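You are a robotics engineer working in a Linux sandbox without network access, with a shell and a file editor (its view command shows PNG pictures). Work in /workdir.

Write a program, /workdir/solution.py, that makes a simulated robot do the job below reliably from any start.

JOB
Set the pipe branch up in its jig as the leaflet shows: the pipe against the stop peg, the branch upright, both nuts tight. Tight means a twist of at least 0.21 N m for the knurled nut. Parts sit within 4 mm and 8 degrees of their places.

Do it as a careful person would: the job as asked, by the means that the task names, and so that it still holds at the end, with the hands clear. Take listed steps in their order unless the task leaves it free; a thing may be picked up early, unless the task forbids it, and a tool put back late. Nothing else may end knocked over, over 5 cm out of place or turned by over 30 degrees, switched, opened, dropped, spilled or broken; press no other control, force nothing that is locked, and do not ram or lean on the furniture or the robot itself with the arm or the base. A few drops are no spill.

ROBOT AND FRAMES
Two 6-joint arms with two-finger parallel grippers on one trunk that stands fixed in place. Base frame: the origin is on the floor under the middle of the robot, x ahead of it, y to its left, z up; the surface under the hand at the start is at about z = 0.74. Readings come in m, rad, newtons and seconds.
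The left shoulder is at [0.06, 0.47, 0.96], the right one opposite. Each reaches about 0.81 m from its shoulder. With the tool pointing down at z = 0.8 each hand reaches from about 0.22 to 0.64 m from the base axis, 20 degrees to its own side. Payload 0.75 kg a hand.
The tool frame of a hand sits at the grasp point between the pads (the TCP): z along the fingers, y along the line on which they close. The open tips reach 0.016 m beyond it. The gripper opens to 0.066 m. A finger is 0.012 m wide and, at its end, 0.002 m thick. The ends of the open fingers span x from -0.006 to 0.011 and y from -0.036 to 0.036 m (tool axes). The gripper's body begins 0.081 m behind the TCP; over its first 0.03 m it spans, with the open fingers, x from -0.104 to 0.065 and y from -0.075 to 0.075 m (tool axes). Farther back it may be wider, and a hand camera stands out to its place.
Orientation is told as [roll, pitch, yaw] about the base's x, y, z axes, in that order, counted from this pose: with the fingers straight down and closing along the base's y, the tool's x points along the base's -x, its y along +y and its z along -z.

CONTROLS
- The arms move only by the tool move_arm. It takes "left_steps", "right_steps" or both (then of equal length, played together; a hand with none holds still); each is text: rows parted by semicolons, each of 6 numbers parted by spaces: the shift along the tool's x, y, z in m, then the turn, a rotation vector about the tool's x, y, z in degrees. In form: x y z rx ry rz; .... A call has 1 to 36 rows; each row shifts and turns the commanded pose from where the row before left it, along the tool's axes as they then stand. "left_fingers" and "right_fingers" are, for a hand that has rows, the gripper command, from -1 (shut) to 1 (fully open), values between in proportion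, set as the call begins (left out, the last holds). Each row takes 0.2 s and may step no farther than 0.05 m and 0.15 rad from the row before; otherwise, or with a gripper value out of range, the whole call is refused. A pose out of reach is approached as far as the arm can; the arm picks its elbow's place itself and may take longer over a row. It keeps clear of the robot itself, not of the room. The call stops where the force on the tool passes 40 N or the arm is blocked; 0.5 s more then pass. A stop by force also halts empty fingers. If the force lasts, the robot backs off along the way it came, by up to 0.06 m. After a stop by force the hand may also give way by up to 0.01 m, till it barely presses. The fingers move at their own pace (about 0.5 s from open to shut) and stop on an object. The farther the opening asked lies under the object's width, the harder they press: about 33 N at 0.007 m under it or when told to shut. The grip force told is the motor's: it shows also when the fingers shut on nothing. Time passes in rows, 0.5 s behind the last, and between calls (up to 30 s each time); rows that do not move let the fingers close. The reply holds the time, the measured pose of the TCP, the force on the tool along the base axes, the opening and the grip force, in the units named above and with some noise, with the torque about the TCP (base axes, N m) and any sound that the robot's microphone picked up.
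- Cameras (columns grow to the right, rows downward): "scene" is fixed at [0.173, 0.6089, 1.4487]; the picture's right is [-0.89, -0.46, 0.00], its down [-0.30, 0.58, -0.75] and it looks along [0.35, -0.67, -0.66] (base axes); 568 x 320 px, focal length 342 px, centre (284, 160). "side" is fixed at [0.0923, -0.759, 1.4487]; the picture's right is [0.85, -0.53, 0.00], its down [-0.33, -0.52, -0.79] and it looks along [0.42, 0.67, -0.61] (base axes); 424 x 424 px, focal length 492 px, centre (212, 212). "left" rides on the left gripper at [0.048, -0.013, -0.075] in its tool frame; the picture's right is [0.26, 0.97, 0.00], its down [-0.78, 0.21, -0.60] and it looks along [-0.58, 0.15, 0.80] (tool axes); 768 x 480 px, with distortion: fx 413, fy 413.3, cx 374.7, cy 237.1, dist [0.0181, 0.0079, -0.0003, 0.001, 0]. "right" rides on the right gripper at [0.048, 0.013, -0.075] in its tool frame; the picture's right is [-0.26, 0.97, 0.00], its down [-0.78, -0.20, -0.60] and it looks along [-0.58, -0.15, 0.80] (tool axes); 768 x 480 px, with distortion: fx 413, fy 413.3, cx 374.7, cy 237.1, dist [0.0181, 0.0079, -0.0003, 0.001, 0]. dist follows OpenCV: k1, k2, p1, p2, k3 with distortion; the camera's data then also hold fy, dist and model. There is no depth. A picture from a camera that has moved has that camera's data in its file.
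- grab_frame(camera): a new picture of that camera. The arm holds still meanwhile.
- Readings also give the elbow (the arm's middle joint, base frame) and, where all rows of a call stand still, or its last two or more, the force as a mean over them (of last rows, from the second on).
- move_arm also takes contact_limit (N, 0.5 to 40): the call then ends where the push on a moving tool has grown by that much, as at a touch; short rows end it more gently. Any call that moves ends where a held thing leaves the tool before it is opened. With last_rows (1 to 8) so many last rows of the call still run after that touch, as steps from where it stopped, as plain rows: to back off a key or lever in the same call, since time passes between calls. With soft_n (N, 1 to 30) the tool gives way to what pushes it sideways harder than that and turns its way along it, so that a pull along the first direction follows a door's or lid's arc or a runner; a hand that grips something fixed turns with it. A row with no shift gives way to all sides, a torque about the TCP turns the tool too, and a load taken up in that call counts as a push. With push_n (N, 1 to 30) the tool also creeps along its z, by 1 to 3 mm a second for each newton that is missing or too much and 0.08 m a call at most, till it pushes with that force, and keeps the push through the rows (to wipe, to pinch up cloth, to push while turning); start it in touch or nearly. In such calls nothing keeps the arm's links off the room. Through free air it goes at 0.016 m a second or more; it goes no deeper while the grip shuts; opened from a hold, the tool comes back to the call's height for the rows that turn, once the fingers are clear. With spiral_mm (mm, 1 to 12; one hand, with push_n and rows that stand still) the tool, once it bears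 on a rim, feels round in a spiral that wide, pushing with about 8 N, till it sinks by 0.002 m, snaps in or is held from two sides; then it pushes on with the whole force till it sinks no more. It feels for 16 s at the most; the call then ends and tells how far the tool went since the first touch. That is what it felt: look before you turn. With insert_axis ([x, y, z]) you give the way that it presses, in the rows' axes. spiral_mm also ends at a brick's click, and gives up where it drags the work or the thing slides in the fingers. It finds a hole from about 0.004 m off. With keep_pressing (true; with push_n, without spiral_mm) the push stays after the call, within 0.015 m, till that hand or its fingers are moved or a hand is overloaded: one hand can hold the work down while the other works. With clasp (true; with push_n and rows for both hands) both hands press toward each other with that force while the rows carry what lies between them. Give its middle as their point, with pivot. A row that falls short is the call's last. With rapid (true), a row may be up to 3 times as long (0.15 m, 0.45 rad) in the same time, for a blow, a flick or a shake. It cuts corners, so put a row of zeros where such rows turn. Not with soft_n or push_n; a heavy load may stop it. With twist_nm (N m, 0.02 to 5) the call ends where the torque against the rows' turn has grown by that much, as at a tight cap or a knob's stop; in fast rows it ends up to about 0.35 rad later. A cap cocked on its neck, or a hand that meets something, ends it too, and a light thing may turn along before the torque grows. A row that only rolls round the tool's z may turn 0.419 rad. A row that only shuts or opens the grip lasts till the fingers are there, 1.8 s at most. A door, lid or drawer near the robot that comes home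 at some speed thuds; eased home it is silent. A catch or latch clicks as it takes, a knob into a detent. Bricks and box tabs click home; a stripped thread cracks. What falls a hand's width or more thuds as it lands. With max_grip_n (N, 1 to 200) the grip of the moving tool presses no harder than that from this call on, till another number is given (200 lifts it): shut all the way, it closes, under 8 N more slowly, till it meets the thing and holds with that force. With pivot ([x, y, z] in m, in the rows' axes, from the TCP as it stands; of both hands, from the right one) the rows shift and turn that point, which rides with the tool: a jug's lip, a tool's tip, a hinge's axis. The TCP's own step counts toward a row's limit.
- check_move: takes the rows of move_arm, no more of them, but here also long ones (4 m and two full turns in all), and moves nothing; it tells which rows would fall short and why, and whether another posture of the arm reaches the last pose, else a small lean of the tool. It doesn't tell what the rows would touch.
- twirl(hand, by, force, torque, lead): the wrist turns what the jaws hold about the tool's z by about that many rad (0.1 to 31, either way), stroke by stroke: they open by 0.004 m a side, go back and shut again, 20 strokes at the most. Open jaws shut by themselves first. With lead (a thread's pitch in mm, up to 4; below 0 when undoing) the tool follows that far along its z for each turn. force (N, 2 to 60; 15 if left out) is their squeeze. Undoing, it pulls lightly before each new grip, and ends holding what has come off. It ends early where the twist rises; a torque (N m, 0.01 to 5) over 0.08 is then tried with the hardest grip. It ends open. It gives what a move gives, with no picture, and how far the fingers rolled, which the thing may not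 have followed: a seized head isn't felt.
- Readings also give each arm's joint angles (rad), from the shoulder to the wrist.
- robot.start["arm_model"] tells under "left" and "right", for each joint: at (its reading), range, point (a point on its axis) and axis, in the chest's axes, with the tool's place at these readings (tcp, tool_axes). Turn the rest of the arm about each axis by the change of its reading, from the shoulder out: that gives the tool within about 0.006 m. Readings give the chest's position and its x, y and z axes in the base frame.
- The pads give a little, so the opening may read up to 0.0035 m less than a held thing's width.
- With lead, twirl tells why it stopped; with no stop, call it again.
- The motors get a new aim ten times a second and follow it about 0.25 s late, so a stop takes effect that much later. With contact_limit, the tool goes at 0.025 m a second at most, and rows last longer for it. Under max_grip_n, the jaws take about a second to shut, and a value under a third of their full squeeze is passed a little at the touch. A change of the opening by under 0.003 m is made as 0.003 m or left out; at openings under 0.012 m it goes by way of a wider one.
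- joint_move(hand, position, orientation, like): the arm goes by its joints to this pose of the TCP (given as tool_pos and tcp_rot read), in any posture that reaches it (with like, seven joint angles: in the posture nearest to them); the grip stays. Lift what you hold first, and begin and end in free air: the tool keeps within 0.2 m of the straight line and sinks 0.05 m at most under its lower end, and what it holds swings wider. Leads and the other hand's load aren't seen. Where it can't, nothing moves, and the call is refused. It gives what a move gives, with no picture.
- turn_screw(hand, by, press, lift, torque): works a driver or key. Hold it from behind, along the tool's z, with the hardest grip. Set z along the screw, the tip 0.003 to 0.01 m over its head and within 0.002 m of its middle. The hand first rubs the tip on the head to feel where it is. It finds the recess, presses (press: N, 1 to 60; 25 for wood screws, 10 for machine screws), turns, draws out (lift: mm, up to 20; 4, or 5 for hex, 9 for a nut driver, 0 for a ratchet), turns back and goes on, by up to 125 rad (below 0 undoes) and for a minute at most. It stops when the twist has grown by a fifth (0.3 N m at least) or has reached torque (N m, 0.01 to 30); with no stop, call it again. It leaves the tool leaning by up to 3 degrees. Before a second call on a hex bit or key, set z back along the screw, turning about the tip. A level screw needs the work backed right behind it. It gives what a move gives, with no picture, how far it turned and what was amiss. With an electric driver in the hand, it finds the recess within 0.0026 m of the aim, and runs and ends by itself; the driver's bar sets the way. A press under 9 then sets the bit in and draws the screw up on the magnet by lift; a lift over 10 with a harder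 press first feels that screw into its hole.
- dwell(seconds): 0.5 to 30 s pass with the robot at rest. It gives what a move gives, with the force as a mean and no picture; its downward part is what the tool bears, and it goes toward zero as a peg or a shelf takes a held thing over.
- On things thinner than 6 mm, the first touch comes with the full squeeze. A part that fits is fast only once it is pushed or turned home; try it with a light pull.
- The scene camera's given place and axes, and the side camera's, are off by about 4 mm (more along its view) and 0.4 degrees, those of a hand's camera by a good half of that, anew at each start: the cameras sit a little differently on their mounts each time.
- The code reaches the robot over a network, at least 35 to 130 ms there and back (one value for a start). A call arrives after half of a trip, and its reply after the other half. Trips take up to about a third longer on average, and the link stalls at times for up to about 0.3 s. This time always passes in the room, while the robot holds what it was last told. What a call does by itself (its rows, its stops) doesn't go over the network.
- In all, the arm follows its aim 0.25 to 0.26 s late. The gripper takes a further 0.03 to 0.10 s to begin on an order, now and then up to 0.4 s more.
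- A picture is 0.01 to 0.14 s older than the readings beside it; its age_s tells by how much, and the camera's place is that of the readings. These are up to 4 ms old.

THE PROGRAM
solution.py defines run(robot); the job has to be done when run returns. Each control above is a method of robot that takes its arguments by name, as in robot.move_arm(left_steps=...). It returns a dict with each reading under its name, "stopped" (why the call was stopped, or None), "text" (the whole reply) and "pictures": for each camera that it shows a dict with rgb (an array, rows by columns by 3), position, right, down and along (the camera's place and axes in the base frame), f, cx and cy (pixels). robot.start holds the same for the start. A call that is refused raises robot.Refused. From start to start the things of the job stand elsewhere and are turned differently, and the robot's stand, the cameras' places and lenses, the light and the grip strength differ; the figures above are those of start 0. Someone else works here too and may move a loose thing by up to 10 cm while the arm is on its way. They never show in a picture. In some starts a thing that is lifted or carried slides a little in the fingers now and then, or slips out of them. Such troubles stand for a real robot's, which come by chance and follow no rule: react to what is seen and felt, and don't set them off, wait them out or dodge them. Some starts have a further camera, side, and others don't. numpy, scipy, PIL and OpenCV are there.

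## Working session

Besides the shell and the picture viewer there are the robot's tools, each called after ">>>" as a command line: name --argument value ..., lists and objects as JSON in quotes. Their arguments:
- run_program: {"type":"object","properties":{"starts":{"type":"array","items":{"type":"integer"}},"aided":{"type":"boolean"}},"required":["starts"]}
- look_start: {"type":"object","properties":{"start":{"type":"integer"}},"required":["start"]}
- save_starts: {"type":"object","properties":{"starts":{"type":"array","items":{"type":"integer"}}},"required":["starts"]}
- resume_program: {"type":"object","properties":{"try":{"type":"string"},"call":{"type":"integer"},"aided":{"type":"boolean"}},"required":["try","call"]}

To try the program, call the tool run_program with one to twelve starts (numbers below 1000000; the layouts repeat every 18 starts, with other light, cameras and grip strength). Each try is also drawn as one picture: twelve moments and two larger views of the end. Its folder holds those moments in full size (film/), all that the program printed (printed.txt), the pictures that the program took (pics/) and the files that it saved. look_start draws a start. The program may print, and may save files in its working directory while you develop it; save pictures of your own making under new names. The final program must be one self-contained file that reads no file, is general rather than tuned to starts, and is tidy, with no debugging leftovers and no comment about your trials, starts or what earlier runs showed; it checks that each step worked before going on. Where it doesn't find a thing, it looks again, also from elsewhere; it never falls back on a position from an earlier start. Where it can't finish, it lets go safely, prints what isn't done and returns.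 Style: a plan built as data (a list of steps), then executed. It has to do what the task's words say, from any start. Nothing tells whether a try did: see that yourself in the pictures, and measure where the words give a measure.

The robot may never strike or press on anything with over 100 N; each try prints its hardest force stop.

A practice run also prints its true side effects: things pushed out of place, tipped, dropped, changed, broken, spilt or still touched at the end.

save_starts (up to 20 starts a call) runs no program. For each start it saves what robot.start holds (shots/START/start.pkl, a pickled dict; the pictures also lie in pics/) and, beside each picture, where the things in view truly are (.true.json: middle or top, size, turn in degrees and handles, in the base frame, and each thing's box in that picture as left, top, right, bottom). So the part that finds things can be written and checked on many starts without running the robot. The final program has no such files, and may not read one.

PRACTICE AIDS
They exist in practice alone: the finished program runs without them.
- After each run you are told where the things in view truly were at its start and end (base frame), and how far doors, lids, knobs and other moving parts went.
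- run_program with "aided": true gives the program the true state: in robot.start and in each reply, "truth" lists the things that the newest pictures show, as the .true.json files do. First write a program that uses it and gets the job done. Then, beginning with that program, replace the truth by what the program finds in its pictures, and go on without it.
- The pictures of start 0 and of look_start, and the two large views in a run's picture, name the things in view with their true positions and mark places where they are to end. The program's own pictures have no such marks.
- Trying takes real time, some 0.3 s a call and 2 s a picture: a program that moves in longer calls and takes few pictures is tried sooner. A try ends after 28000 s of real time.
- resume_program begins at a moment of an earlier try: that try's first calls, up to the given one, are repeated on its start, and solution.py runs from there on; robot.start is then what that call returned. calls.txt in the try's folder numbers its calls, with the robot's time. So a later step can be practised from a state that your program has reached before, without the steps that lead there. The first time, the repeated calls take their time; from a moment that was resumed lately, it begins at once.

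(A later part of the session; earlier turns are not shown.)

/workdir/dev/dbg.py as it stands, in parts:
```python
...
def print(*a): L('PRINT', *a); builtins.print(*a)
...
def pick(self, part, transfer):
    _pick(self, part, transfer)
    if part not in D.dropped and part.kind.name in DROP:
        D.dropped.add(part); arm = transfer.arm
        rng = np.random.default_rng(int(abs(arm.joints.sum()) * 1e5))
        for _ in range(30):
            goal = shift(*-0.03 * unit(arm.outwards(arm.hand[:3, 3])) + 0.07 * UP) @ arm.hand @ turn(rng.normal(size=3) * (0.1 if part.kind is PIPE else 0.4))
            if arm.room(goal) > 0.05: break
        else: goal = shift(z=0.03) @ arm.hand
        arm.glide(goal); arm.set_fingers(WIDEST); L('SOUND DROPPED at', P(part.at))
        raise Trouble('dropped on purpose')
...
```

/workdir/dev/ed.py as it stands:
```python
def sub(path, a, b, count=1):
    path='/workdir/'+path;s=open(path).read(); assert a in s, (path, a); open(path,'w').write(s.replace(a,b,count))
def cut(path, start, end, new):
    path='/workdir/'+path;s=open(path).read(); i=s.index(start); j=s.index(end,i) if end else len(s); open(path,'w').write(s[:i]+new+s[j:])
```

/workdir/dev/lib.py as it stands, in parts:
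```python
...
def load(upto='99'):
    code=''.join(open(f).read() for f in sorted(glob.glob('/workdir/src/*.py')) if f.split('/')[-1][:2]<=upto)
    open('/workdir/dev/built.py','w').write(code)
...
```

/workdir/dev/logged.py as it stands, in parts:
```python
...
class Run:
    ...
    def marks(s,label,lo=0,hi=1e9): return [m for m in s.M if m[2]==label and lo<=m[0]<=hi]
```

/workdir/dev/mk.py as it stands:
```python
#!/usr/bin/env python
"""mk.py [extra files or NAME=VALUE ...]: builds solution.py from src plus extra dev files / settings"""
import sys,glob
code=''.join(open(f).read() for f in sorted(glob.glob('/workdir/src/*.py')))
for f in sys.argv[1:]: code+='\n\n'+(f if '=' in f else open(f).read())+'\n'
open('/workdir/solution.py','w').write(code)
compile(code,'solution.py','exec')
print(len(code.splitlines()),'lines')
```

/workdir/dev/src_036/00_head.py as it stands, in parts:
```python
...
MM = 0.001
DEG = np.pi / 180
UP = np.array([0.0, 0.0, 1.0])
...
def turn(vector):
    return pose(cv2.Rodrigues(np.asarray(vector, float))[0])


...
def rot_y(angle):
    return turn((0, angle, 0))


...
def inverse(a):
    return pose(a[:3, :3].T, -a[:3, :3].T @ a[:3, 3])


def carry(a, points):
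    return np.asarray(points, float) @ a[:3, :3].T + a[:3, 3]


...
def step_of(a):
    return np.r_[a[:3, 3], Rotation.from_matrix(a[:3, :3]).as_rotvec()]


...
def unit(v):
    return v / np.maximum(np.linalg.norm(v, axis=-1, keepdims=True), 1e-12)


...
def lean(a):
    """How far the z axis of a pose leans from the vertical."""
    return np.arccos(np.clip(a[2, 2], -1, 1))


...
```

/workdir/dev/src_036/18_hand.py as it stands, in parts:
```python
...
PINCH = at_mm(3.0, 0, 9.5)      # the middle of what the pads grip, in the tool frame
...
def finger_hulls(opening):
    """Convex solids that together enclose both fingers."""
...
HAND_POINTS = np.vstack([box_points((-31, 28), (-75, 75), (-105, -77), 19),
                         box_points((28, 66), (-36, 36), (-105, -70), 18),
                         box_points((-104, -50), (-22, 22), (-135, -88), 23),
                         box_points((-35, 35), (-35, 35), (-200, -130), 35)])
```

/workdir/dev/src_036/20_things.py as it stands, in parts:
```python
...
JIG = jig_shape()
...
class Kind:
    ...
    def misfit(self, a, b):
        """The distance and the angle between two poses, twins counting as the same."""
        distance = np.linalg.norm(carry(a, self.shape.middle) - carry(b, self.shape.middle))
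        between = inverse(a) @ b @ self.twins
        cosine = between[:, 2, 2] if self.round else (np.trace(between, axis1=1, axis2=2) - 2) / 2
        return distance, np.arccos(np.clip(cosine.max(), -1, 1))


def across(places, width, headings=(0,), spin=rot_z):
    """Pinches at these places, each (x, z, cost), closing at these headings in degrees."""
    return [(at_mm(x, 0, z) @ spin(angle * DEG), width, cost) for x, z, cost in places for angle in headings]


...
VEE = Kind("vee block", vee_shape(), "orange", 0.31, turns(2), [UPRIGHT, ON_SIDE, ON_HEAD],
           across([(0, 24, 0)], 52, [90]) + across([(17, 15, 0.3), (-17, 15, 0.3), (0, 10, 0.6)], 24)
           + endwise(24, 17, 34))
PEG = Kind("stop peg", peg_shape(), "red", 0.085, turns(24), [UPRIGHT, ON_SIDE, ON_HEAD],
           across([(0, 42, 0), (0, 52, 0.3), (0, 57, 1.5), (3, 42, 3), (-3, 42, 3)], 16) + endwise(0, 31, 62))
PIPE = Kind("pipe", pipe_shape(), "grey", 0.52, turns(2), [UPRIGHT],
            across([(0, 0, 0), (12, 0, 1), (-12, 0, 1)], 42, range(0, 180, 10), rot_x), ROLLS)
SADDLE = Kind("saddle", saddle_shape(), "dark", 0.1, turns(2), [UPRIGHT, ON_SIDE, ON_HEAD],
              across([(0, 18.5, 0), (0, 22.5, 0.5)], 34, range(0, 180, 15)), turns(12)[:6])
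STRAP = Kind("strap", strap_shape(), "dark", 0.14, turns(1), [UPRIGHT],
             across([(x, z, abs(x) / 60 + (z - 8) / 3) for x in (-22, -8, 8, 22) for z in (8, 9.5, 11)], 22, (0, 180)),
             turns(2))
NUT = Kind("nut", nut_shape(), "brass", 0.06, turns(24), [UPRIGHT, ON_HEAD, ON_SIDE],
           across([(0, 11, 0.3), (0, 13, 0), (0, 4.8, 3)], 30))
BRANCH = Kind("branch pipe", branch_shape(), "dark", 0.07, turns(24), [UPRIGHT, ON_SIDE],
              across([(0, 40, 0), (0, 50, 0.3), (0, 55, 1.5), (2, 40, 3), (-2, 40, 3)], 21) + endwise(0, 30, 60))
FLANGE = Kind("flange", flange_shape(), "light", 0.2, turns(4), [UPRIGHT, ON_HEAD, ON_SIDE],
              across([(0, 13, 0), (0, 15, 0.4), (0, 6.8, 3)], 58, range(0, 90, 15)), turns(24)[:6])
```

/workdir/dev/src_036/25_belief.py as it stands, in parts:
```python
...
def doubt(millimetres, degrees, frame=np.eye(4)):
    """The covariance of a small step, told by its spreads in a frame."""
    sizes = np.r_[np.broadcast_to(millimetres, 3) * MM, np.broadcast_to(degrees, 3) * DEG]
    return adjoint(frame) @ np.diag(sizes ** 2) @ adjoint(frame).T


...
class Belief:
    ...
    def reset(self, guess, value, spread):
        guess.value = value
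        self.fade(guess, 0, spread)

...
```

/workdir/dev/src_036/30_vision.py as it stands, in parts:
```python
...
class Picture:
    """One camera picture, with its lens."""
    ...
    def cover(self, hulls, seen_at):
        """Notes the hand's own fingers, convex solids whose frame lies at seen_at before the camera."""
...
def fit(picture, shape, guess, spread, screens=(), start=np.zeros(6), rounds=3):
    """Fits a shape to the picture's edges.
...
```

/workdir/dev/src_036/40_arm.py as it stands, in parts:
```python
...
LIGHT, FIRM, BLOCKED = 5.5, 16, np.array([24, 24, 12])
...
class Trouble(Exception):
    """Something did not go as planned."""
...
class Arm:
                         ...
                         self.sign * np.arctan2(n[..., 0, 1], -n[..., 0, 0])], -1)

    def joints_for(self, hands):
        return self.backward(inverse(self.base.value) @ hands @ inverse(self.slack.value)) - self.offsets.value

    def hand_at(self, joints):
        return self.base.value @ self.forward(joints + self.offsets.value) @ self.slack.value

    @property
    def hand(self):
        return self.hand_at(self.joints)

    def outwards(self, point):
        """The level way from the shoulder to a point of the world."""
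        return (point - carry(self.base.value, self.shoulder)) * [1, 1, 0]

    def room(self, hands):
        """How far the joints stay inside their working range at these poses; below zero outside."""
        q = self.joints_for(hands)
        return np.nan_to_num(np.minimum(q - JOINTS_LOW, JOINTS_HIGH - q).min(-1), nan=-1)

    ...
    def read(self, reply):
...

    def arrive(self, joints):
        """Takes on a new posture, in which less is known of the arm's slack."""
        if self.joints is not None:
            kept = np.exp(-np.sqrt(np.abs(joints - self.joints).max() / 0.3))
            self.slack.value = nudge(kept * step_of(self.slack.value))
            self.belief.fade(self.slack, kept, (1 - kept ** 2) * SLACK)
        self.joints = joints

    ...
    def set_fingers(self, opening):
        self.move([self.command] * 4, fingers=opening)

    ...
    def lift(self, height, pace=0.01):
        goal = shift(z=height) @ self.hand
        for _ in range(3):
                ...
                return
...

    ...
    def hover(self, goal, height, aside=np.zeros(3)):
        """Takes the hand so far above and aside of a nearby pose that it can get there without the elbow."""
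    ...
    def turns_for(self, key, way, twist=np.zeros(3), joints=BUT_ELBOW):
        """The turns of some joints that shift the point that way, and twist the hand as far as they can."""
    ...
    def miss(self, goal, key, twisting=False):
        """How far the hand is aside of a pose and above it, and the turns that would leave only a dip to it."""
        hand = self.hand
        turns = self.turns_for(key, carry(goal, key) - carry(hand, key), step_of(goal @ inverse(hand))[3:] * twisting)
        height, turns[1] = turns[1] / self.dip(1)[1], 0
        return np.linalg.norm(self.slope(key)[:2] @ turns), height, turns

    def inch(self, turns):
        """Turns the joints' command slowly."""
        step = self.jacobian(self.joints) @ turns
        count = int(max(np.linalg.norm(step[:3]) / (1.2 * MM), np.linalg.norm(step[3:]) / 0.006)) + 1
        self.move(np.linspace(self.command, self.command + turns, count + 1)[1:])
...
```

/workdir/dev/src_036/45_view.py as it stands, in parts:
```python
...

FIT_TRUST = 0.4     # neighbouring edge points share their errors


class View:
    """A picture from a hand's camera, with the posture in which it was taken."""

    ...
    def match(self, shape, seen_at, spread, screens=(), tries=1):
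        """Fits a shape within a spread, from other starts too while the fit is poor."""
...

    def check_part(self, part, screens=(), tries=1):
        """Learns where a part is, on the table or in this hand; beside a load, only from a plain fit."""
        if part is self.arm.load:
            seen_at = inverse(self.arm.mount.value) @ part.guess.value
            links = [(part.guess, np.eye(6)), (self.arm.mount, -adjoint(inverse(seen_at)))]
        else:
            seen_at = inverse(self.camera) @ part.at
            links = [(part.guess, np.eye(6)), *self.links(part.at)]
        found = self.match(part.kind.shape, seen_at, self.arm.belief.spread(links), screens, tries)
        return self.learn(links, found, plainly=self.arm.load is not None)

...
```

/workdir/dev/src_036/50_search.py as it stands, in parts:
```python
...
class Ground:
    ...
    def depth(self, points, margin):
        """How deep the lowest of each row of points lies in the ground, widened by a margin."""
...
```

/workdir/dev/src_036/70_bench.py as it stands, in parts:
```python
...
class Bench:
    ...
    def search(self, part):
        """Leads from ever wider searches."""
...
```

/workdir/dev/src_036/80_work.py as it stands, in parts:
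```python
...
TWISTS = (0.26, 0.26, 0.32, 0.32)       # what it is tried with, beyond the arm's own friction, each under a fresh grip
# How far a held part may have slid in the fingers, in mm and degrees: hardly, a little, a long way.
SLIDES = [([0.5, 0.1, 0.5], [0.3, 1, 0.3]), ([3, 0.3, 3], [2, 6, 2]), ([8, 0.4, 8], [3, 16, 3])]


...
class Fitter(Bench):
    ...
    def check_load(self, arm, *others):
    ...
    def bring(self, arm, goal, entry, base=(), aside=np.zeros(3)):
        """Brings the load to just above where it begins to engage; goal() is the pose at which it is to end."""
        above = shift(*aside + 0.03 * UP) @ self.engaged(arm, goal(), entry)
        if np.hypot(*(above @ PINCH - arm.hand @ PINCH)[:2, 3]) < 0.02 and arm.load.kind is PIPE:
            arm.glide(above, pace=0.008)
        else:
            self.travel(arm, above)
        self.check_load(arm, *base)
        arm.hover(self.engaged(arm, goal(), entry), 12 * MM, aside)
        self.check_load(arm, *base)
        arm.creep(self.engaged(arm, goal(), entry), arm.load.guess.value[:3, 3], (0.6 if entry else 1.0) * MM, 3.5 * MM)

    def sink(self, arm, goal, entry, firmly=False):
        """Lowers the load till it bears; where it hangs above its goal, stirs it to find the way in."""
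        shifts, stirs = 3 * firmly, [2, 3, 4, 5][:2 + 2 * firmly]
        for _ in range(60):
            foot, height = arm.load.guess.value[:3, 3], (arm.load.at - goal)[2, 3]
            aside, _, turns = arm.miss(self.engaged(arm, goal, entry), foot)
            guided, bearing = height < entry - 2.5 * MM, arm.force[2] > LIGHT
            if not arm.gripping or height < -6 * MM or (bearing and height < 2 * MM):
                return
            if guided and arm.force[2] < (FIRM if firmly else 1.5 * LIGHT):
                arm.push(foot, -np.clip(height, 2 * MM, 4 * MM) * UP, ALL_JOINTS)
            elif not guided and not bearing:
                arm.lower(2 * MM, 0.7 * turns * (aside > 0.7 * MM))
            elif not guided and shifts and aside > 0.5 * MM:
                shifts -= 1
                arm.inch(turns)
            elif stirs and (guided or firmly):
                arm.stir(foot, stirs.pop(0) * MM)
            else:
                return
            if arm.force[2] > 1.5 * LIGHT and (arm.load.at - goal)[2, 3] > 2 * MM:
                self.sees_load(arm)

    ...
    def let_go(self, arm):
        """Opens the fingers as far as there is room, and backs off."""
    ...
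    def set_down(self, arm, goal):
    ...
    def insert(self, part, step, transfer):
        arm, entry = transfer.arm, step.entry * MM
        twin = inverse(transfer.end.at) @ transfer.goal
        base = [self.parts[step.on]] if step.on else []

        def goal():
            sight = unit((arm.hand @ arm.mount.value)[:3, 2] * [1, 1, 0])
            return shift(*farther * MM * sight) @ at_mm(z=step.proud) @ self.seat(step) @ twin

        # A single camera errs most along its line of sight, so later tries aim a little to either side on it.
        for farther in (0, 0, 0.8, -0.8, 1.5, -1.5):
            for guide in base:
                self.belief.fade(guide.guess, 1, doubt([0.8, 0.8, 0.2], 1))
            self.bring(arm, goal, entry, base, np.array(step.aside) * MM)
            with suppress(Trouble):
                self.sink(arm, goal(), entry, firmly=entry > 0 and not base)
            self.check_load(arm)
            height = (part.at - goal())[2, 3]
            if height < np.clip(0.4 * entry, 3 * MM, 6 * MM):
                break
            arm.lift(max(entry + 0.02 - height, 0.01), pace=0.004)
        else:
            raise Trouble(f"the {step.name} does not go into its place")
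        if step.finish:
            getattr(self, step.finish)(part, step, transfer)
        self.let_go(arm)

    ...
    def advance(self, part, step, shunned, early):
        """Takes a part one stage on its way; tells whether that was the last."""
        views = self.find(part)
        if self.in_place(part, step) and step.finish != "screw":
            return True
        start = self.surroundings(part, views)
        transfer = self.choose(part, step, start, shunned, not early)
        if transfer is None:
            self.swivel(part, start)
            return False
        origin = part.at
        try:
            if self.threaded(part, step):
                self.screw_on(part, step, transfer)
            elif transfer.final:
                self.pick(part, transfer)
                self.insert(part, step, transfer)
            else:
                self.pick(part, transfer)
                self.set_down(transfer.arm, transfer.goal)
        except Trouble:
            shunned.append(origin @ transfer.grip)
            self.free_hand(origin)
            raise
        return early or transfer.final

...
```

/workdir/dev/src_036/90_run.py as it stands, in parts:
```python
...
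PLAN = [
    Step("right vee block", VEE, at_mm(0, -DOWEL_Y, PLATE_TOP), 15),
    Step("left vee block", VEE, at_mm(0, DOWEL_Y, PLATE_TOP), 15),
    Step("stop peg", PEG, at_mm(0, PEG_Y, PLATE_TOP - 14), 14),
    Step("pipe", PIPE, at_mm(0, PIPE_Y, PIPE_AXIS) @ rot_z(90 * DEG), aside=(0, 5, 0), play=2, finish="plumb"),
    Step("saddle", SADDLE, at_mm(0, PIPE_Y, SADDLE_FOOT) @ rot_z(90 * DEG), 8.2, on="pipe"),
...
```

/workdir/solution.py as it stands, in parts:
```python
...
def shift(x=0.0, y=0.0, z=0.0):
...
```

```bash
cd /workdir; head -12 dev/t8.py; cat > dev/t29.py <<'E'
"""t29.py runs… : rivals for in-hand fits on recorded pictures"""
import sys,glob,pickle,json,re,time
exec(''.join(open(f).read() for f in sorted(glob.glob('/workdir/src/*.py'))))
np.set_printoptions(precision=1,suppress=True,linewidth=200)
KINDS={k.name:k for k in (VEE,PEG,PIPE,SADDLE,STRAP,NUT,BRANCH,FLANGE)}
PIV=np.array([0,9,-9,18,-18,28,-28,40,-40])*DEG
out=[]
for d in [d for a in sys.argv[1:] for d in sorted(glob.glob(f'/workdir/runs/{a}*'))]:
    M=pickle.load(open(d+'/marks.pkl','rb'))
    G=[int(l.split()[0]) for l in open(d+'/calls.txt') if 'grab_frame' in l]
    F=sorted([f for f in glob.glob(d+'/pics/*.png') if '/000_' not in f],key=lambda f:int(f.split('/')[-1].split('_')[0]))
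    FILE=dict(zip(G[::-1],F[::-1]));k=0
    for line in open(d+'/log.txt'):
        m=re.search(r'STEP (\d+)',line)
        if m: k=int(m[1])
        if ' load True' not in line and ' load False' not in line: continue
        n=int(line.split()[0]);mk=[m for m in M if m[0]==n][-1]
        err=re.search(r'err \[([^]]*)\]',line);err=np.linalg.norm([float(x) for x in err[1].split()]) if err else -1
        _,arm,label,sup,cnt,px,at,cam,opening,mount=mk;kind=KINDS[label]
        data=json.load(open(FILE[n][:-4]+'.json'));data['rgb']=cv2.imread(FILE[n])[...,::-1].copy()
        p=Picture(data);p.cover(finger_hulls(opening),inverse(mount))
        screens=[(s,inverse(cam)@a) for s,a in [(JIG,np.eye(4))]+[(s.kind.shape,s.place) for s in PLAN[:k]]]
        held=mount@at;pinch=inverse(held)@PINCH;t=time.time()
        base=doubt(0.3,0.3)
        stay=fit(p,kind.shape,at,base+doubt([0.5,0.1,0.5],[0.3,1,0.3],pinch),screens)
        R=[fit(p,kind.shape,inverse(mount)@PINCH@rot_y(a)@inverse(pinch),base+doubt([3,0.3,3],[2,6,2],pinch),screens) for a in PIV]
        j=int(np.argmax([r.score for r in R]));b=R[j];dist,ang=kind.misfit(stay.at,b.at)
        out.append((d[-11:],n,label,err,stay.score,stay.support,stay.count,b.score,b.support,b.count,PIV[j]/DEG,dist*1e3,ang/DEG,time.time()-t))
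        if b.score>stay.score+3 or err>3: print('%s %d %-11s err %.1f stay %.0f %.2f(%d) best %.0f %.2f(%d) piv %.0f moved %.1f %.1f  %.1fs'%out[-1],flush=True)
pickle.dump(out,open(f'/tmp/t29_{sys.argv[1]}.pkl','wb'));print(len(out),np.mean([o[-1] for o in out]))
E
export OMP_NUM_THREADS=1; (timeout 560 python dev/t29.py 036_start38 036_start34 036_start35 036_start36 035_start32 > /tmp/a.txt 2>&1 & timeout 560 python dev/t29.py 036_start37 036_start39 036_start40 036_start41 > /tmp/b.txt 2>&1; wait); cat /tmp/a.txt /tmp/b.txt
```

```text
"""planning feasibility on the true layouts"""
from sv import *
import os
K=dict(vee=VEE,strap=STRAP,pipe=PIPE,peg=PEG,saddle=SADDLE,branch=BRANCH,flange=FLANGE,nut=NUT)
def bench(n):
    class R: start=sstart(n)
    b=Fitter(R,PLAN);arms={a.name:a for a in b.arms};f=f'/tmp/bench{n}.pkl'
    if not os.path.exists(f):
        V=[View(arms[l[0]],l[2]) for l in slog(n)]
        for h in arms:
            vs=[v for v in V if v.arm.name==h]
            for v in vs: v.resume().check_mount()
036_start38 233 pipe        err 3.2 stay 13 0.45(306) best 36 0.73(311) piv 18 moved 2.9 14.3  0.4s
036_start38 452 strap       err 7.9 stay 26 0.41(257) best 92 0.71(299) piv -18 moved 7.7 12.6  0.6s
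036_start38 458 strap       err 21.9 stay 24 0.42(214) best 78 0.67(363) piv -28 moved 21.4 34.3  0.5s
036_start38 460 strap       err 22.6 stay 24 0.41(217) best 70 0.64(380) piv -40 moved 22.5 33.7  0.5s
036_start38 462 strap       err 22.7 stay 23 0.40(217) best 69 0.63(379) piv -40 moved 22.5 33.5  0.5s
036_start38 464 strap       err 22.7 stay 24 0.41(219) best 69 0.63(380) piv -28 moved 22.6 32.5  0.5s
036_start36 230 pipe        err 3.1 stay 36 0.70(316) best 36 0.70(316) piv 0 moved 0.0 0.0  0.6s
292 0.6604687767486049
036_start37 408 strap       err 1.0 stay 39 0.55(216) best 45 0.52(240) piv -9 moved 0.4 4.2  0.5s
036_start39 345 strap       err 0.9 stay 68 0.64(250) best 72 0.66(253) piv -9 moved 0.6 1.7  0.5s
233 0.6174731295507865
```

```bash
cd /workdir; python - <<'E'
import sys; sys.path.insert(0,'dev')
from ed import *
# in-hand swings
sub('src/45_view.py','''FIT_TRUST = 0.4     # neighbouring edge points share their errors
''','''FIT_TRUST = 0.4     # neighbouring edge points share their errors
# How far a held part may have slid in the fingers, in mm and degrees: hardly, a little, a long way.
SLIDES = [([0.5, 0.1, 0.5], [0.3, 1, 0.3]), ([3, 0.3, 3], [2, 6, 2]), ([8, 0.4, 8], [3, 16, 3])]
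SWINGS = np.array([0, 9, -9, 18, -18, 28, -28, 40, -40]) * DEG       # and how far it may have swung between them
''')
sub('src/80_work.py','''# How far a held part may have slid in the fingers, in mm and degrees: hardly, a little, a long way.
SLIDES = [([0.5, 0.1, 0.5], [0.3, 1, 0.3]), ([3, 0.3, 3], [2, 6, 2]), ([8, 0.4, 8], [3, 16, 3])]
''','')
sub('src/45_view.py','''    def check_part(self, part, screens=(), tries=1):
        """Learns where a part is, on the table or in this hand; beside a load, only from a plain fit."""
        if part is self.arm.load:
''','''    def follow_swing(self, part, screens):
        """Guesses afresh how a part sits in this hand if another way fits the picture clearly better."""
        mount, belief = self.arm.mount.value, self.arm.belief
        pinch = inverse(part.guess.value) @ PINCH
        spread, slide = belief.spread([(part.guess, np.eye(6))]) + doubt(0.3, 0.3), doubt(*SLIDES[1], pinch)
        stayed = self.match(part.kind.shape, inverse(mount) @ part.guess.value, spread, screens)
        swung = max((self.match(part.kind.shape, inverse(mount) @ PINCH @ rot_y(angle) @ inverse(pinch),
                                spread + slide, screens) for angle in SWINGS), key=lambda found: found.score)
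        if swung.plain and swung.score > stayed.score + 10:
            belief.reset(part.guess, mount @ swung.at, slide)

    def check_part(self, part, screens=(), tries=1):
        """Learns where a part is, on the table or in this hand; beside a load, only from a plain fit."""
        if part is self.arm.load:
            self.follow_swing(part, screens)
''')
sub('src/20_things.py','''across([(x, z, abs(x) / 60 + (z - 8) / 3) for x in (-22, -8, 8, 22) for z in (8, 9.5, 11)], 22, (0, 180)),
             turns(2))''','''across([(x, z, ((x - 2.5) / 16) ** 2 + (z - 8) / 3) for x in (-22, -8, 8, 22) for z in (8, 9.5, 11)],
                    22, (0, 180)), turns(2))''')
# heading kept in small steps
sub('src/40_arm.py','''        """How far the hand is aside of a pose and above it, and the turns that would leave only a dip to it."""
        hand = self.hand
        turns = self.turns_for(key, carry(goal, key) - carry(hand, key), step_of(goal @ inverse(hand))[3:] * twisting)
''','''        """How far the hand is aside of a pose and above it, and the turns that would leave only a dip to it.

        Unless twisting, they mend no more of the hand's attitude than a heading that has strayed.
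        """
        hand = self.hand
        twist = step_of(goal @ inverse(hand))[3:]
        if not twisting:
            twist = (twist - np.clip(twist, -0.7 * DEG, 0.7 * DEG)) * UP
        turns = self.turns_for(key, carry(goal, key) - carry(hand, key), twist)
''')
sub('src/80_work.py','''            if not arm.gripping or height < -6 * MM or (bearing and height < 2 * MM):
                return
''','''            askew = entry and lean(inverse(goal) @ arm.load.at) > 8 * DEG
            if not arm.gripping or askew or height < -6 * MM or (bearing and height < 2 * MM):
                return
''')
sub('src/80_work.py','''            if arm.force[2] > 1.5 * LIGHT and (arm.load.at - goal)[2, 3] > 2 * MM:
''','''            if arm.force[2] > LIGHT and (arm.load.at - goal)[2, 3] > 2 * MM:
''')
sub('src/80_work.py','''            if height < np.clip(0.4 * entry, 3 * MM, 6 * MM):
''','''            if height < min(0.4 * entry or np.inf, 6 * MM):
''')
sub('src/80_work.py','''        self.check_load(arm, *base)
        arm.hover(''','''        self.check_load(arm, *base)
        if self.jig.depth(carry(goal() @ inverse(arm.load.guess.value), HAND_POINTS), 0) > 0:
            raise Trouble(f"the {arm.load.kind.name} has swung too far in the fingers")
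        arm.hover(''')
E
sed -n '/def free_hand/,/def do/p' src/80_work.py | head -20; cd dev; export OMP_NUM_THREADS=1; (python t18.py strap 0 1 2 4 15 > /tmp/a.txt & python t18.py strap 5 8 12 17 > /tmp/b.txt; wait); cat /tmp/a.txt /tmp/b.txt
```

```text
    def free_hand(self, origin):
        """Frees the working hand after trouble; what it still holds goes back to where it was picked up."""
        arm = self.active
        with suppress(Trouble):
            arm.set_fingers(None)
        for _ in range(2):
            with suppress(Trouble):
                if arm.load and arm.gripping:
                    arm.lift(0.03, pace=0.006)
                    return self.set_down(arm, origin)
        with suppress(Trouble):
            if arm.load and arm.gripping:
                self.sink(arm, shift(z=origin[2, 3] - arm.load.at[2, 3]) @ arm.load.at, 0)
        with suppress(Trouble):
            self.let_go(arm)

    def advance(self, part, step, shunned, early):
        """Takes a part one stage on its way; tells whether that was the last."""
        views = self.find(part)
        if self.in_place(part, step) and step.finish != "screw":
0 right strap  [r c1 w22 t0 r0 s53 > t0 r0 s58]
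0 right strap  [r c1 w22 t8 r-0 s38 > t8 r0 s57]
0 left strap  [r c5 w22 t30 r0 s49 > t30 r0 s61]
1 right strap  [r c11 w22 t37 r0 s62 > t38 r0 s43 L0] [r c1 w22 t15 r0 s49 > t15 r0 s59]
1 right strap  [r c2 w22 t15 r1 s48 > t15 r0 s59]
1 left strap  [r c16 w22 t37 r0 s62 > t38 r0 s43 L0] [l c6 w22 t45 r0 s58 > t45 r0 s62]
2 right strap  [r c3 w22 t23 r-0 s41 > t22 r0 s60]
2 right strap  [r c8 w22 t1 r-1 s58 > t0 r0 s48 L0] [r c2 w22 t22 r0 s54 > t22 r0 s60]
2 left strap  [r c8 w22 t1 r-1 s58 > t0 r0 s48 L0] [l c3 w22 t30 r0 s59 > t30 r0 s60]
4 right strap  NONE
4 right strap  NONE
4 left strap  NONE
15 right strap  [r c0 w22 t1 r-1 s33 > t0 r0 s57]
15 right strap  [r c1 w22 t0 r-0 s60 > t0 r0 s57]
15 left strap  [r c8 w22 t0 r0 s60 > t0 r0 s47 L0] [r c2 w22 t15 r0 s51 > t15 r0 s59]
5 right strap  [r c5 w22 t45 r-0 s61 > t45 r0 s61]
5 right strap  [r c6 w22 t38 r0 s57 > t38 r0 s62]
5 left strap  [r c7 w22 t0 r0 s55 > t0 r0 s58 L0] [l c1 w22 t15 r0 s54 > t15 r0 s60]
8 right strap  [r c2 w22 t23 r-0 s44 > t22 r0 s60]
8 right strap  NONE
8 left strap  NONE
12 right strap  [r c1 w22 t8 r-1 s41 > t7 r0 s59]
12 right strap  [r c1 w22 t8 r1 s53 > t8 r0 s59]
12 left strap  [r c7 w22 t1 r-1 s39 > t0 r0 s57 L0] [l c2 w22 t15 r0 s53 > t15 r0 s60]
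17 right strap  [r c3 w22 t23 r-1 s56 > t22 r0 s60]
17 right strap  [r c3 w22 t23 r-0 s48 > t22 r0 s60]
17 left strap  [r c7 w22 t1 r1 s56 > t0 r0 s58 L0] [l c1 w22 t7 r0 s57 > t7 r0 s59]
```

```bash
cd /workdir; python - <<'E'
import sys; sys.path.insert(0,'dev')
from ed import *
sub('src/80_work.py','''            if height < min(0.4 * entry or np.inf, 6 * MM):
''','''            if height < 6 * MM and (height < 0.4 * entry or not entry):
''')
cut('src/80_work.py','    def free_hand','    def advance','''    def put_back(self, arm, origin, hand):
        """Takes the load back to where it lay when the hand, at that pose, picked it up."""
        skin = arm.load.kind.shape.skin
        with suppress(Trouble):
            arm.lift(0.03, pace=0.006)
        swung = hand @ arm.load.guess.value
        swung = shift(z=carry(origin, skin)[:, 2].min() - carry(swung, skin)[:, 2].min()) @ swung
        for goal in (origin, origin, swung):
            with suppress(Trouble):
                if arm.holding and self.jig.depth(carry(arm.load.at, skin), 0) < MM:
                    self.set_down(arm, goal)

    def free_hand(self, origin, hand):
        """Frees the working hand after trouble; a load that cannot be put back is set down where it is."""
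        arm = self.active
        with suppress(Trouble):
            arm.set_fingers(None)
        if arm.holding:
            self.put_back(arm, origin, hand)
            if not arm.load:
                return
        with suppress(Trouble):
            if arm.holding:
                self.sink(arm, shift(z=origin[2, 3] - arm.load.at[2, 3]) @ arm.load.at, 0)
        with suppress(Trouble):
            self.let_go(arm)

''')
sub('src/80_work.py','self.free_hand(origin)','self.free_hand(origin, shunned[-1])')
sub('src/40_arm.py','''    def arrive(self, joints):''','''    @property
    def holding(self):
        return self.load is not None and self.gripping

    def arrive(self, joints):''')
E
python dev/mk.py dev/dbg.py BUDGET=450 "DROP=('vee block','stop peg','saddle','strap','nut','branch pipe','flange')"; sed -n '/^DROP = ()/,$p' solution.py | tail -8
```

```text
2435 lines
Fitter.pick = pick



BUDGET=450


DROP=('vee block','stop peg','saddle','strap','nut','branch pipe','flange')
```

```bash
cd /workdir; python - <<'E'
import sys; sys.path.insert(0,'dev')
from ed import *
sub('dev/dbg.py','''        for _ in range(30):
            goal = shift(*-0.03 * unit(arm.outwards(arm.hand[:3, 3])) + 0.07 * UP) @ arm.hand @ turn(rng.normal(size=3) * (0.1 if part.kind is PIPE else 0.4))''','''        harsh = rng.uniform() ** 1.5
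        for _ in range(30):
            goal = shift(*-0.03 * harsh * unit(arm.outwards(arm.hand[:3, 3])) + 0.07 * harsh * UP) @ arm.hand @ turn(rng.normal(size=3) * (0.05 if part.kind is PIPE else 0.1 + 0.2 * harsh))''')
E
python dev/mk.py dev/dbg.py BUDGET=450 "DROP=('vee block','stop peg','pipe','saddle','strap','nut','branch pipe','flange')"
```

```text
2436 lines
```

>>> run_program --starts '[42,43,44,45,46,47,48,49]' --aided true

```text
start 42: the program ran to its end; ended at 586 s after 329 calls; force stops 0; side effects: none; picture: runs/037_start42/film.png
truly, at the start (base frame, m): vee block middle [0.424, -0.202, 0.757], turned -101.0 degrees; clamp strap middle [0.667, -0.277, 0.745], turned 60.0 degrees; vee block middle [0.398, -0.052, 0.757], turned 118.0 degrees; clamp strap middle [0.616, -0.361, 0.745], turned 68.0 degrees; drilled pipe middle [0.44, -0.422, 0.762], turned 91.0 degrees; stop peg middle [0.556, 0.192, 0.771], turned -25.0 degrees; branch saddle middle [0.654, 0.151, 0.755], turned -167.0 degrees; short branch pipe middle [0.495, 0.227, 0.77], turned 47.0 degrees; pipe flange middle [0.398, 0.078, 0.749], turned 82.0 degrees; knurled nut middle [0.329, 0.047, 0.748], turned 135.0 degrees; knurled nut middle [0.52, 0.316, 0.748], turned 11.0 degrees
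truly, at the end (base frame, m): vee block middle [0.521, -0.108, 0.773], turned -90.0 degrees; clamp strap middle [0.667, -0.277, 0.745], turned 60.0 degrees; vee block middle [0.521, 0.088, 0.773], turned 90.0 degrees; clamp strap middle [0.616, -0.361, 0.745], turned 68.0 degrees; drilled pipe middle [0.44, -0.422, 0.762], turned 91.0 degrees; stop peg middle [0.564, 0.18, 0.748], turned 45.0 degrees; branch saddle middle [0.654, 0.151, 0.755], turned -167.0 degrees; short branch pipe middle [0.495, 0.227, 0.77], turned 47.0 degrees; pipe flange middle [0.398, 0.078, 0.749], turned 82.0 degrees; knurled nut middle [0.329, 0.047, 0.748], turned 135.0 degrees; knurled nut middle [0.52, 0.316, 0.748], turned 11.0 degrees; square tube leg middle [0.515, 0.49, 0.795], turned -90.0 degrees
Stopped: no stop peg is to be seen.
Not done: stop peg, pipe, saddle, right strap, left strap, right nut, left nut, branch pipe, flange.

start 43: the program ran to its end; ended at 3184 s after 1461 calls; force stops 0; side effects: none; picture: runs/037_start43/film.png
truly, at the start (base frame, m): vee block middle [0.338, -0.061, 0.757], turned 12.0 degrees; clamp strap middle [0.517, -0.352, 0.745], turned 87.0 degrees; vee block middle [0.587, -0.27, 0.757], turned 18.0 degrees; clamp strap middle [0.346, -0.4, 0.745], turned 89.0 degrees; drilled pipe middle [0.434, -0.427, 0.767], turned 173.0 degrees; stop peg middle [0.505, 0.195, 0.771], turned 85.0 degrees; branch saddle middle [0.601, 0.098, 0.755], turned 156.0 degrees; short branch pipe middle [0.59, -0.003, 0.77], turned 105.0 degrees; pipe flange middle [0.695, 0.186, 0.749], turned -71.0 degrees; knurled nut middle [0.26, 0.009, 0.748], turned 145.0 degrees; knurled nut middle [0.344, 0.257, 0.748], turned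 -133.0 degrees; square tube leg middle [0.345, 0.745, 0.795], turned -90.0 degrees; square tube leg middle [0.345, 0.835, 0.795], turned -90.0 degrees; cross rib middle [0.52, 0.616, 0.769], turned 0.0 degrees; short apron middle [0.52, 0.582, 0.769], turned 0.0 degrees; cross rib middle [0.52, 0.548, 0.769], turned 0.0 degrees
truly, at the end (base frame, m): vee block middle [0.471, 0.038, 0.773], turned 90.0 degrees; clamp strap middle [0.505, 0.0, 0.824], turned -90.0 degrees; vee block middle [0.471, -0.158, 0.773], turned -90.0 degrees; clamp strap middle [0.505, -0.12, 0.824], turned -90.0 degrees; drilled pipe middle [0.471, -0.062, 0.798], turned -90.0 degrees; stop peg middle [0.471, -0.19, 0.773], turned -124.0 degrees; branch saddle middle [0.471, -0.062, 0.826], turned 88.0 degrees; short branch pipe middle [0.576, 0.022, 0.751], turned 177.0 degrees; pipe flange middle [0.695, 0.186, 0.749], turned -71.0 degrees; knurled nut middle [0.507, -0.12, 0.837], turned -157.0 degrees; knurled nut middle [0.507, 0.0, 0.837], turned -115.0 degrees; square tube leg middle [0.465, 0.44, 0.795], turned -90.0 degrees; square tube leg middle [0.345, 0.745, 0.795], turned -90.0 degrees; short apron middle [0.52, 0.514, 0.769], turned 0.0 degrees; scrap tray middle [0.481, -0.6, 0.754], turned -90.0 degrees; cross rib middle [0.52, 0.548, 0.769], turned 0.0 degrees
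Stopped: no hand can take the branch pipe to its place.
Not done: branch pipe, flange.

start 44: the program ran to its end; ended at 565 s after 290 calls; force stops 0; side effects: none; picture: runs/037_start44/film.png
truly, at the start (base frame, m): vee block middle [0.682, -0.307, 0.757], turned -173.0 degrees; clamp strap middle [0.341, -0.168, 0.745], turned -88.0 degrees; vee block middle [0.348, -0.049, 0.757], turned 145.0 degrees; clamp strap middle [0.755, -0.335, 0.745], turned -5.0 degrees; drilled pipe middle [0.495, -0.364, 0.764], turned 19.0 degrees; stop peg middle [0.546, 0.215, 0.771], turned -43.0 degrees; branch saddle middle [0.397, 0.226, 0.755], turned -29.0 degrees; short branch pipe middle [0.505, 0.281, 0.77], turned 56.0 degrees; pipe flange middle [0.575, 0.373, 0.749], turned 116.0 degrees; knurled nut middle [0.327, 0.066, 0.748], turned -97.0 degrees; knurled nut middle [0.49, 0.36, 0.748], turned 43.0 degrees
truly, at the end (base frame, m): vee block middle [0.521, -0.108, 0.773], turned -90.0 degrees; clamp strap middle [0.341, -0.168, 0.745], turned -88.0 degrees; vee block middle [0.521, 0.088, 0.773], turned -90.0 degrees; clamp strap middle [0.755, -0.335, 0.745], turned -5.0 degrees; drilled pipe middle [0.495, -0.364, 0.764], turned 19.0 degrees; stop peg middle [0.511, 0.18, 0.748], turned -27.0 degrees; branch saddle middle [0.397, 0.226, 0.755], turned -29.0 degrees; short branch pipe middle [0.505, 0.281, 0.77], turned 56.0 degrees; pipe flange middle [0.575, 0.373, 0.749], turned 116.0 degrees; knurled nut middle [0.327, 0.066, 0.748], turned -97.0 degrees; knurled nut middle [0.49, 0.36, 0.748], turned 43.0 degrees; square tube leg middle [0.515, 0.49, 0.795], turned -90.0 degrees
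Stopped: no stop peg is to be seen.
Not done: stop peg, pipe, saddle, right strap, left strap, right nut, left nut, branch pipe, flange.

start 45: the program ran to its end; ended at 591 s after 323 calls; force stops 0; side effects: none; picture: runs/037_start45/film.png
truly, at the start (base frame, m): vee block middle [0.712, -0.378, 0.757], turned 95.0 degrees; clamp strap middle [0.395, -0.147, 0.745], turned -71.0 degrees; vee block middle [0.397, -0.288, 0.757], turned -173.0 degrees; clamp strap middle [0.571, -0.259, 0.745], turned 93.0 degrees; drilled pipe middle [0.486, -0.325, 0.774], turned -90.0 degrees; stop peg middle [0.581, 0.216, 0.771], turned 95.0 degrees; branch saddle middle [0.356, 0.016, 0.755], turned -130.0 degrees; short branch pipe middle [0.475, 0.268, 0.77], turned -104.0 degrees; pipe flange middle [0.382, 0.273, 0.749], turned -68.0 degrees; knurled nut middle [0.414, 0.102, 0.748], turned 143.0 degrees; knurled nut middle [0.534, 0.363, 0.748], turned -65.0 degrees
truly, at the end (base frame, m): vee block middle [0.521, -0.108, 0.773], turned 90.0 degrees; clamp strap middle [0.395, -0.147, 0.745], turned -71.0 degrees; vee block middle [0.521, 0.088, 0.773], turned -90.0 degrees; clamp strap middle [0.571, -0.259, 0.745], turned 93.0 degrees; drilled pipe middle [0.486, -0.325, 0.774], turned -90.0 degrees; stop peg middle [0.581, 0.216, 0.771], turned 95.0 degrees; branch saddle middle [0.356, 0.016, 0.755], turned -130.0 degrees; short branch pipe middle [0.475, 0.268, 0.77], turned -104.0 degrees; pipe flange middle [0.382, 0.273, 0.749], turned -68.0 degrees; knurled nut middle [0.414, 0.102, 0.748], turned 143.0 degrees; knurled nut middle [0.534, 0.363, 0.748], turned -65.0 degrees; square tube leg middle [0.515, 0.49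, 0.795], turned -90.0 degrees
Stopped: no stop peg is to be seen.
Not done: stop peg, pipe, saddle, right strap, left strap, right nut, left nut, branch pipe, flange.

start 46: the program ran to its end; ended at 2928 s after 1383 calls; force stops 1, the hardest at 54 N; side effects: none; picture: runs/037_start46/film.png
truly, at the start (base frame, m): vee block middle [0.33, -0.11, 0.757], turned 53.0 degrees; clamp strap middle [0.669, -0.294, 0.745], turned -170.0 degrees; vee block middle [0.304, -0.32, 0.757], turned -170.0 degrees; clamp strap middle [0.57, -0.449, 0.745], turned -101.0 degrees; drilled pipe middle [0.58, -0.35, 0.767], turned -87.0 degrees; stop peg middle [0.582, 0.258, 0.771], turned -36.0 degrees; branch saddle middle [0.317, 0.269, 0.755], turned -109.0 degrees; short branch pipe middle [0.656, 0.162, 0.77], turned 156.0 degrees; pipe flange middle [0.479, 0.257, 0.749], turned 33.0 degrees; knurled nut middle [0.343, 0.065, 0.748], turned 130.0 degrees; knurled nut middle [0.519, 0.36, 0.748], turned 132.0 degrees
truly, at the end (base frame, m): vee block middle [0.521, 0.088, 0.773], turned 90.0 degrees; clamp strap middle [0.555, -0.071, 0.824], turned -88.0 degrees; vee block middle [0.521, -0.108, 0.773], turned 90.0 degrees; clamp strap middle [0.555, 0.05, 0.824], turned 90.0 degrees; drilled pipe middle [0.521, -0.012, 0.798], turned 90.0 degrees; stop peg middle [0.521, -0.14, 0.773], turned -70.0 degrees; branch saddle middle [0.521, -0.012, 0.826], turned 89.0 degrees; short branch pipe middle [0.521, -0.012, 0.857], turned -43.0 degrees; pipe flange middle [0.521, -0.011, 0.884], turned 90.0 degrees; knurled nut middle [0.557, -0.07, 0.837], turned -167.0 degrees; knurled nut middle [0.557, 0.05, 0.837], turned -27.0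 degrees; square tube leg middle [0.515, 0.49, 0.795], turned -90.0 degrees; scrap tray middle [0.529, -0.561, 0.754], turned -91.0 degrees
The pipe branch is set up in its jig.

start 47: the program ran to its end; ended at 3171 s after 1514 calls; force stops 0; side effects: none; picture: runs/037_start47/film.png
truly, at the start (base frame, m): vee block middle [0.547, -0.273, 0.757], turned 6.0 degrees; clamp strap middle [0.423, -0.17, 0.745], turned -14.0 degrees; vee block middle [0.675, -0.334, 0.757], turned -58.0 degrees; clamp strap middle [0.653, -0.423, 0.745], turned -85.0 degrees; drilled pipe middle [0.456, -0.375, 0.764], turned -170.0 degrees; stop peg middle [0.577, 0.24, 0.771], turned -172.0 degrees; branch saddle middle [0.503, 0.334, 0.755], turned -140.0 degrees; short branch pipe middle [0.519, 0.179, 0.77], turned -177.0 degrees; pipe flange middle [0.387, 0.078, 0.749], turned -151.0 degrees; knurled nut middle [0.33, 0.161, 0.748], turned -159.0 degrees; knurled nut middle [0.34, 0.29, 0.748], turned 35.0 degrees
truly, at the end (base frame, m): vee block middle [0.521, 0.088, 0.773], turned 90.0 degrees; clamp strap middle [0.555, -0.07, 0.824], turned 90.0 degrees; vee block middle [0.521, -0.108, 0.773], turned -90.0 degrees; clamp strap middle [0.555, 0.049, 0.824], turned -89.0 degrees; drilled pipe middle [0.521, -0.012, 0.798], turned 90.0 degrees; stop peg middle [0.521, -0.14, 0.773], turned -14.0 degrees; branch saddle middle [0.521, -0.011, 0.826], turned -90.0 degrees; short branch pipe middle [0.521, -0.011, 0.857], turned 15.0 degrees; pipe flange middle [0.521, -0.011, 0.884], turned -90.0 degrees; knurled nut middle [0.557, -0.07, 0.837], turned -18.0 degrees; knurled nut middle [0.557, 0.05, 0.837], turned 2.0 degrees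; square tube leg middle [0.515, 0.49, 0.795], turned -90.0 degrees
The pipe branch is set up in its jig.

start 48: the program ran to its end; ended at 2242 s after 1018 calls; force stops 0; side effects: none; picture: runs/037_start48/film.png
truly, at the start (base frame, m): vee block middle [0.311, -0.097, 0.757], turned 140.0 degrees; clamp strap middle [0.281, -0.233, 0.745], turned 179.0 degrees; vee block middle [0.692, -0.461, 0.757], turned 95.0 degrees; clamp strap middle [0.574, -0.384, 0.745], turned -110.0 degrees; drilled pipe middle [0.529, -0.316, 0.763], turned 176.0 degrees; stop peg middle [0.479, 0.249, 0.771], turned 95.0 degrees; branch saddle middle [0.705, 0.272, 0.755], turned 18.0 degrees; short branch pipe middle [0.527, 0.203, 0.77], turned -25.0 degrees; pipe flange middle [0.468, 0.317, 0.749], turned 35.0 degrees; knurled nut middle [0.362, 0.162, 0.748], turned 105.0 degrees; knurled nut middle [0.382, 0.269, 0.748], turned 178.0 degrees
truly, at the end (base frame, m): vee block middle [0.471, 0.088, 0.773], turned -90.0 degrees; clamp strap middle [0.505, 0.05, 0.824], turned -90.0 degrees; vee block middle [0.471, -0.108, 0.773], turned 90.0 degrees; clamp strap middle [0.505, -0.07, 0.824], turned -90.0 degrees; drilled pipe middle [0.471, -0.009, 0.798], turned -90.0 degrees; stop peg middle [0.471, -0.139, 0.773], turned -175.0 degrees; branch saddle middle [0.471, -0.01, 0.826], turned -90.0 degrees; short branch pipe middle [0.471, -0.01, 0.857], turned -7.0 degrees; pipe flange middle [0.471, -0.01, 0.884], turned 90.0 degrees; knurled nut middle [0.507, -0.07, 0.837], turned -113.0 degrees; knurled nut middle [0.507, 0.05, 0.837], turned -123.0 degrees; square tube leg middle [0.465, 0.49, 0.795], turned -90.0 degrees;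 scrap tray middle [0.481, -0.55, 0.754], turned -90.0 degrees; square tube leg middle [0.555, 0.49, 0.795], turned -90.0 degrees; short apron middle [0.52, 0.564, 0.769], turned 0.0 degrees; cross rib middle [0.52, 0.598, 0.769], turned 0.0 degrees
The pipe branch is set up in its jig.

start 49: the program ran to its end; ended at 1216 s after 724 calls; force stops 0; side effects: none; picture: runs/037_start49/film.png
truly, at the start (base frame, m): vee block middle [0.361, -0.013, 0.757], turned 133.0 degrees; clamp strap middle [0.504, -0.282, 0.745], turned 68.0 degrees; vee block middle [0.624, -0.33, 0.757], turned -80.0 degrees; clamp strap middle [0.591, -0.49, 0.745], turned -80.0 degrees; drilled pipe middle [0.386, -0.332, 0.761], turned 89.0 degrees; stop peg middle [0.661, 0.295, 0.771], turned 53.0 degrees; branch saddle middle [0.559, 0.308, 0.755], turned -80.0 degrees; short branch pipe middle [0.545, 0.149, 0.77], turned 33.0 degrees; pipe flange middle [0.333, 0.21, 0.749], turned 139.0 degrees; knurled nut middle [0.334, 0.104, 0.748], turned 44.0 degrees; knurled nut middle [0.476, 0.249, 0.748], turned -106.0 degrees; square tube leg middle [0.345, 0.745, 0.795], turned -90.0 degrees; square tube leg middle [0.345, 0.835, 0.795], turned -90.0 degrees; cross rib middle [0.52, 0.616, 0.769], turned 0.0 degrees; short apron middle [0.52, 0.582, 0.769], turned 0.0 degrees; cross rib middle [0.52, 0.548, 0.769], turned 0.0 degrees
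truly, at the end (base frame, m): vee block middle [0.471, 0.038, 0.773], turned 90.0 degrees; clamp strap middle [0.507, -0.268, 0.751], turned 24.0 degrees; vee block middle [0.471, -0.158, 0.773], turned -90.0 degrees; clamp strap middle [0.505, -0.12, 0.824], turned -90.0 degrees; drilled pipe middle [0.471, -0.061, 0.798], turned 90.0 degrees; stop peg middle [0.471, -0.189, 0.773], turned 32.0 degrees; branch saddle middle [0.47, -0.06, 0.827], turned -98.0 degrees; short branch pipe middle [0.545, 0.149, 0.77], turned 33.0 degrees; pipe flange middle [0.333, 0.21, 0.749], turned 139.0 degrees; knurled nut middle [0.334, 0.104, 0.748], turned 44.0 degrees; knurled nut middle [0.475, 0.249, 0.748], turned -109.0 degrees; square tube leg middle [0.465, 0.44, 0.795], turned -90.0 degrees; short apron middle [0.52, 0.514, 0.769], turned 0.0 degrees; square tube leg middle [0.345, 0.745, 0.795], turned -90.0 degrees; square tube leg middle [0.555, 0.44, 0.795], turned -90.0 degrees; cross rib middle [0.52, 0.548, 0.769], turned 0.0 degrees
Stopped: no strap is to be seen.
Not done: left strap, right nut, left nut, branch pipe, flange.
```

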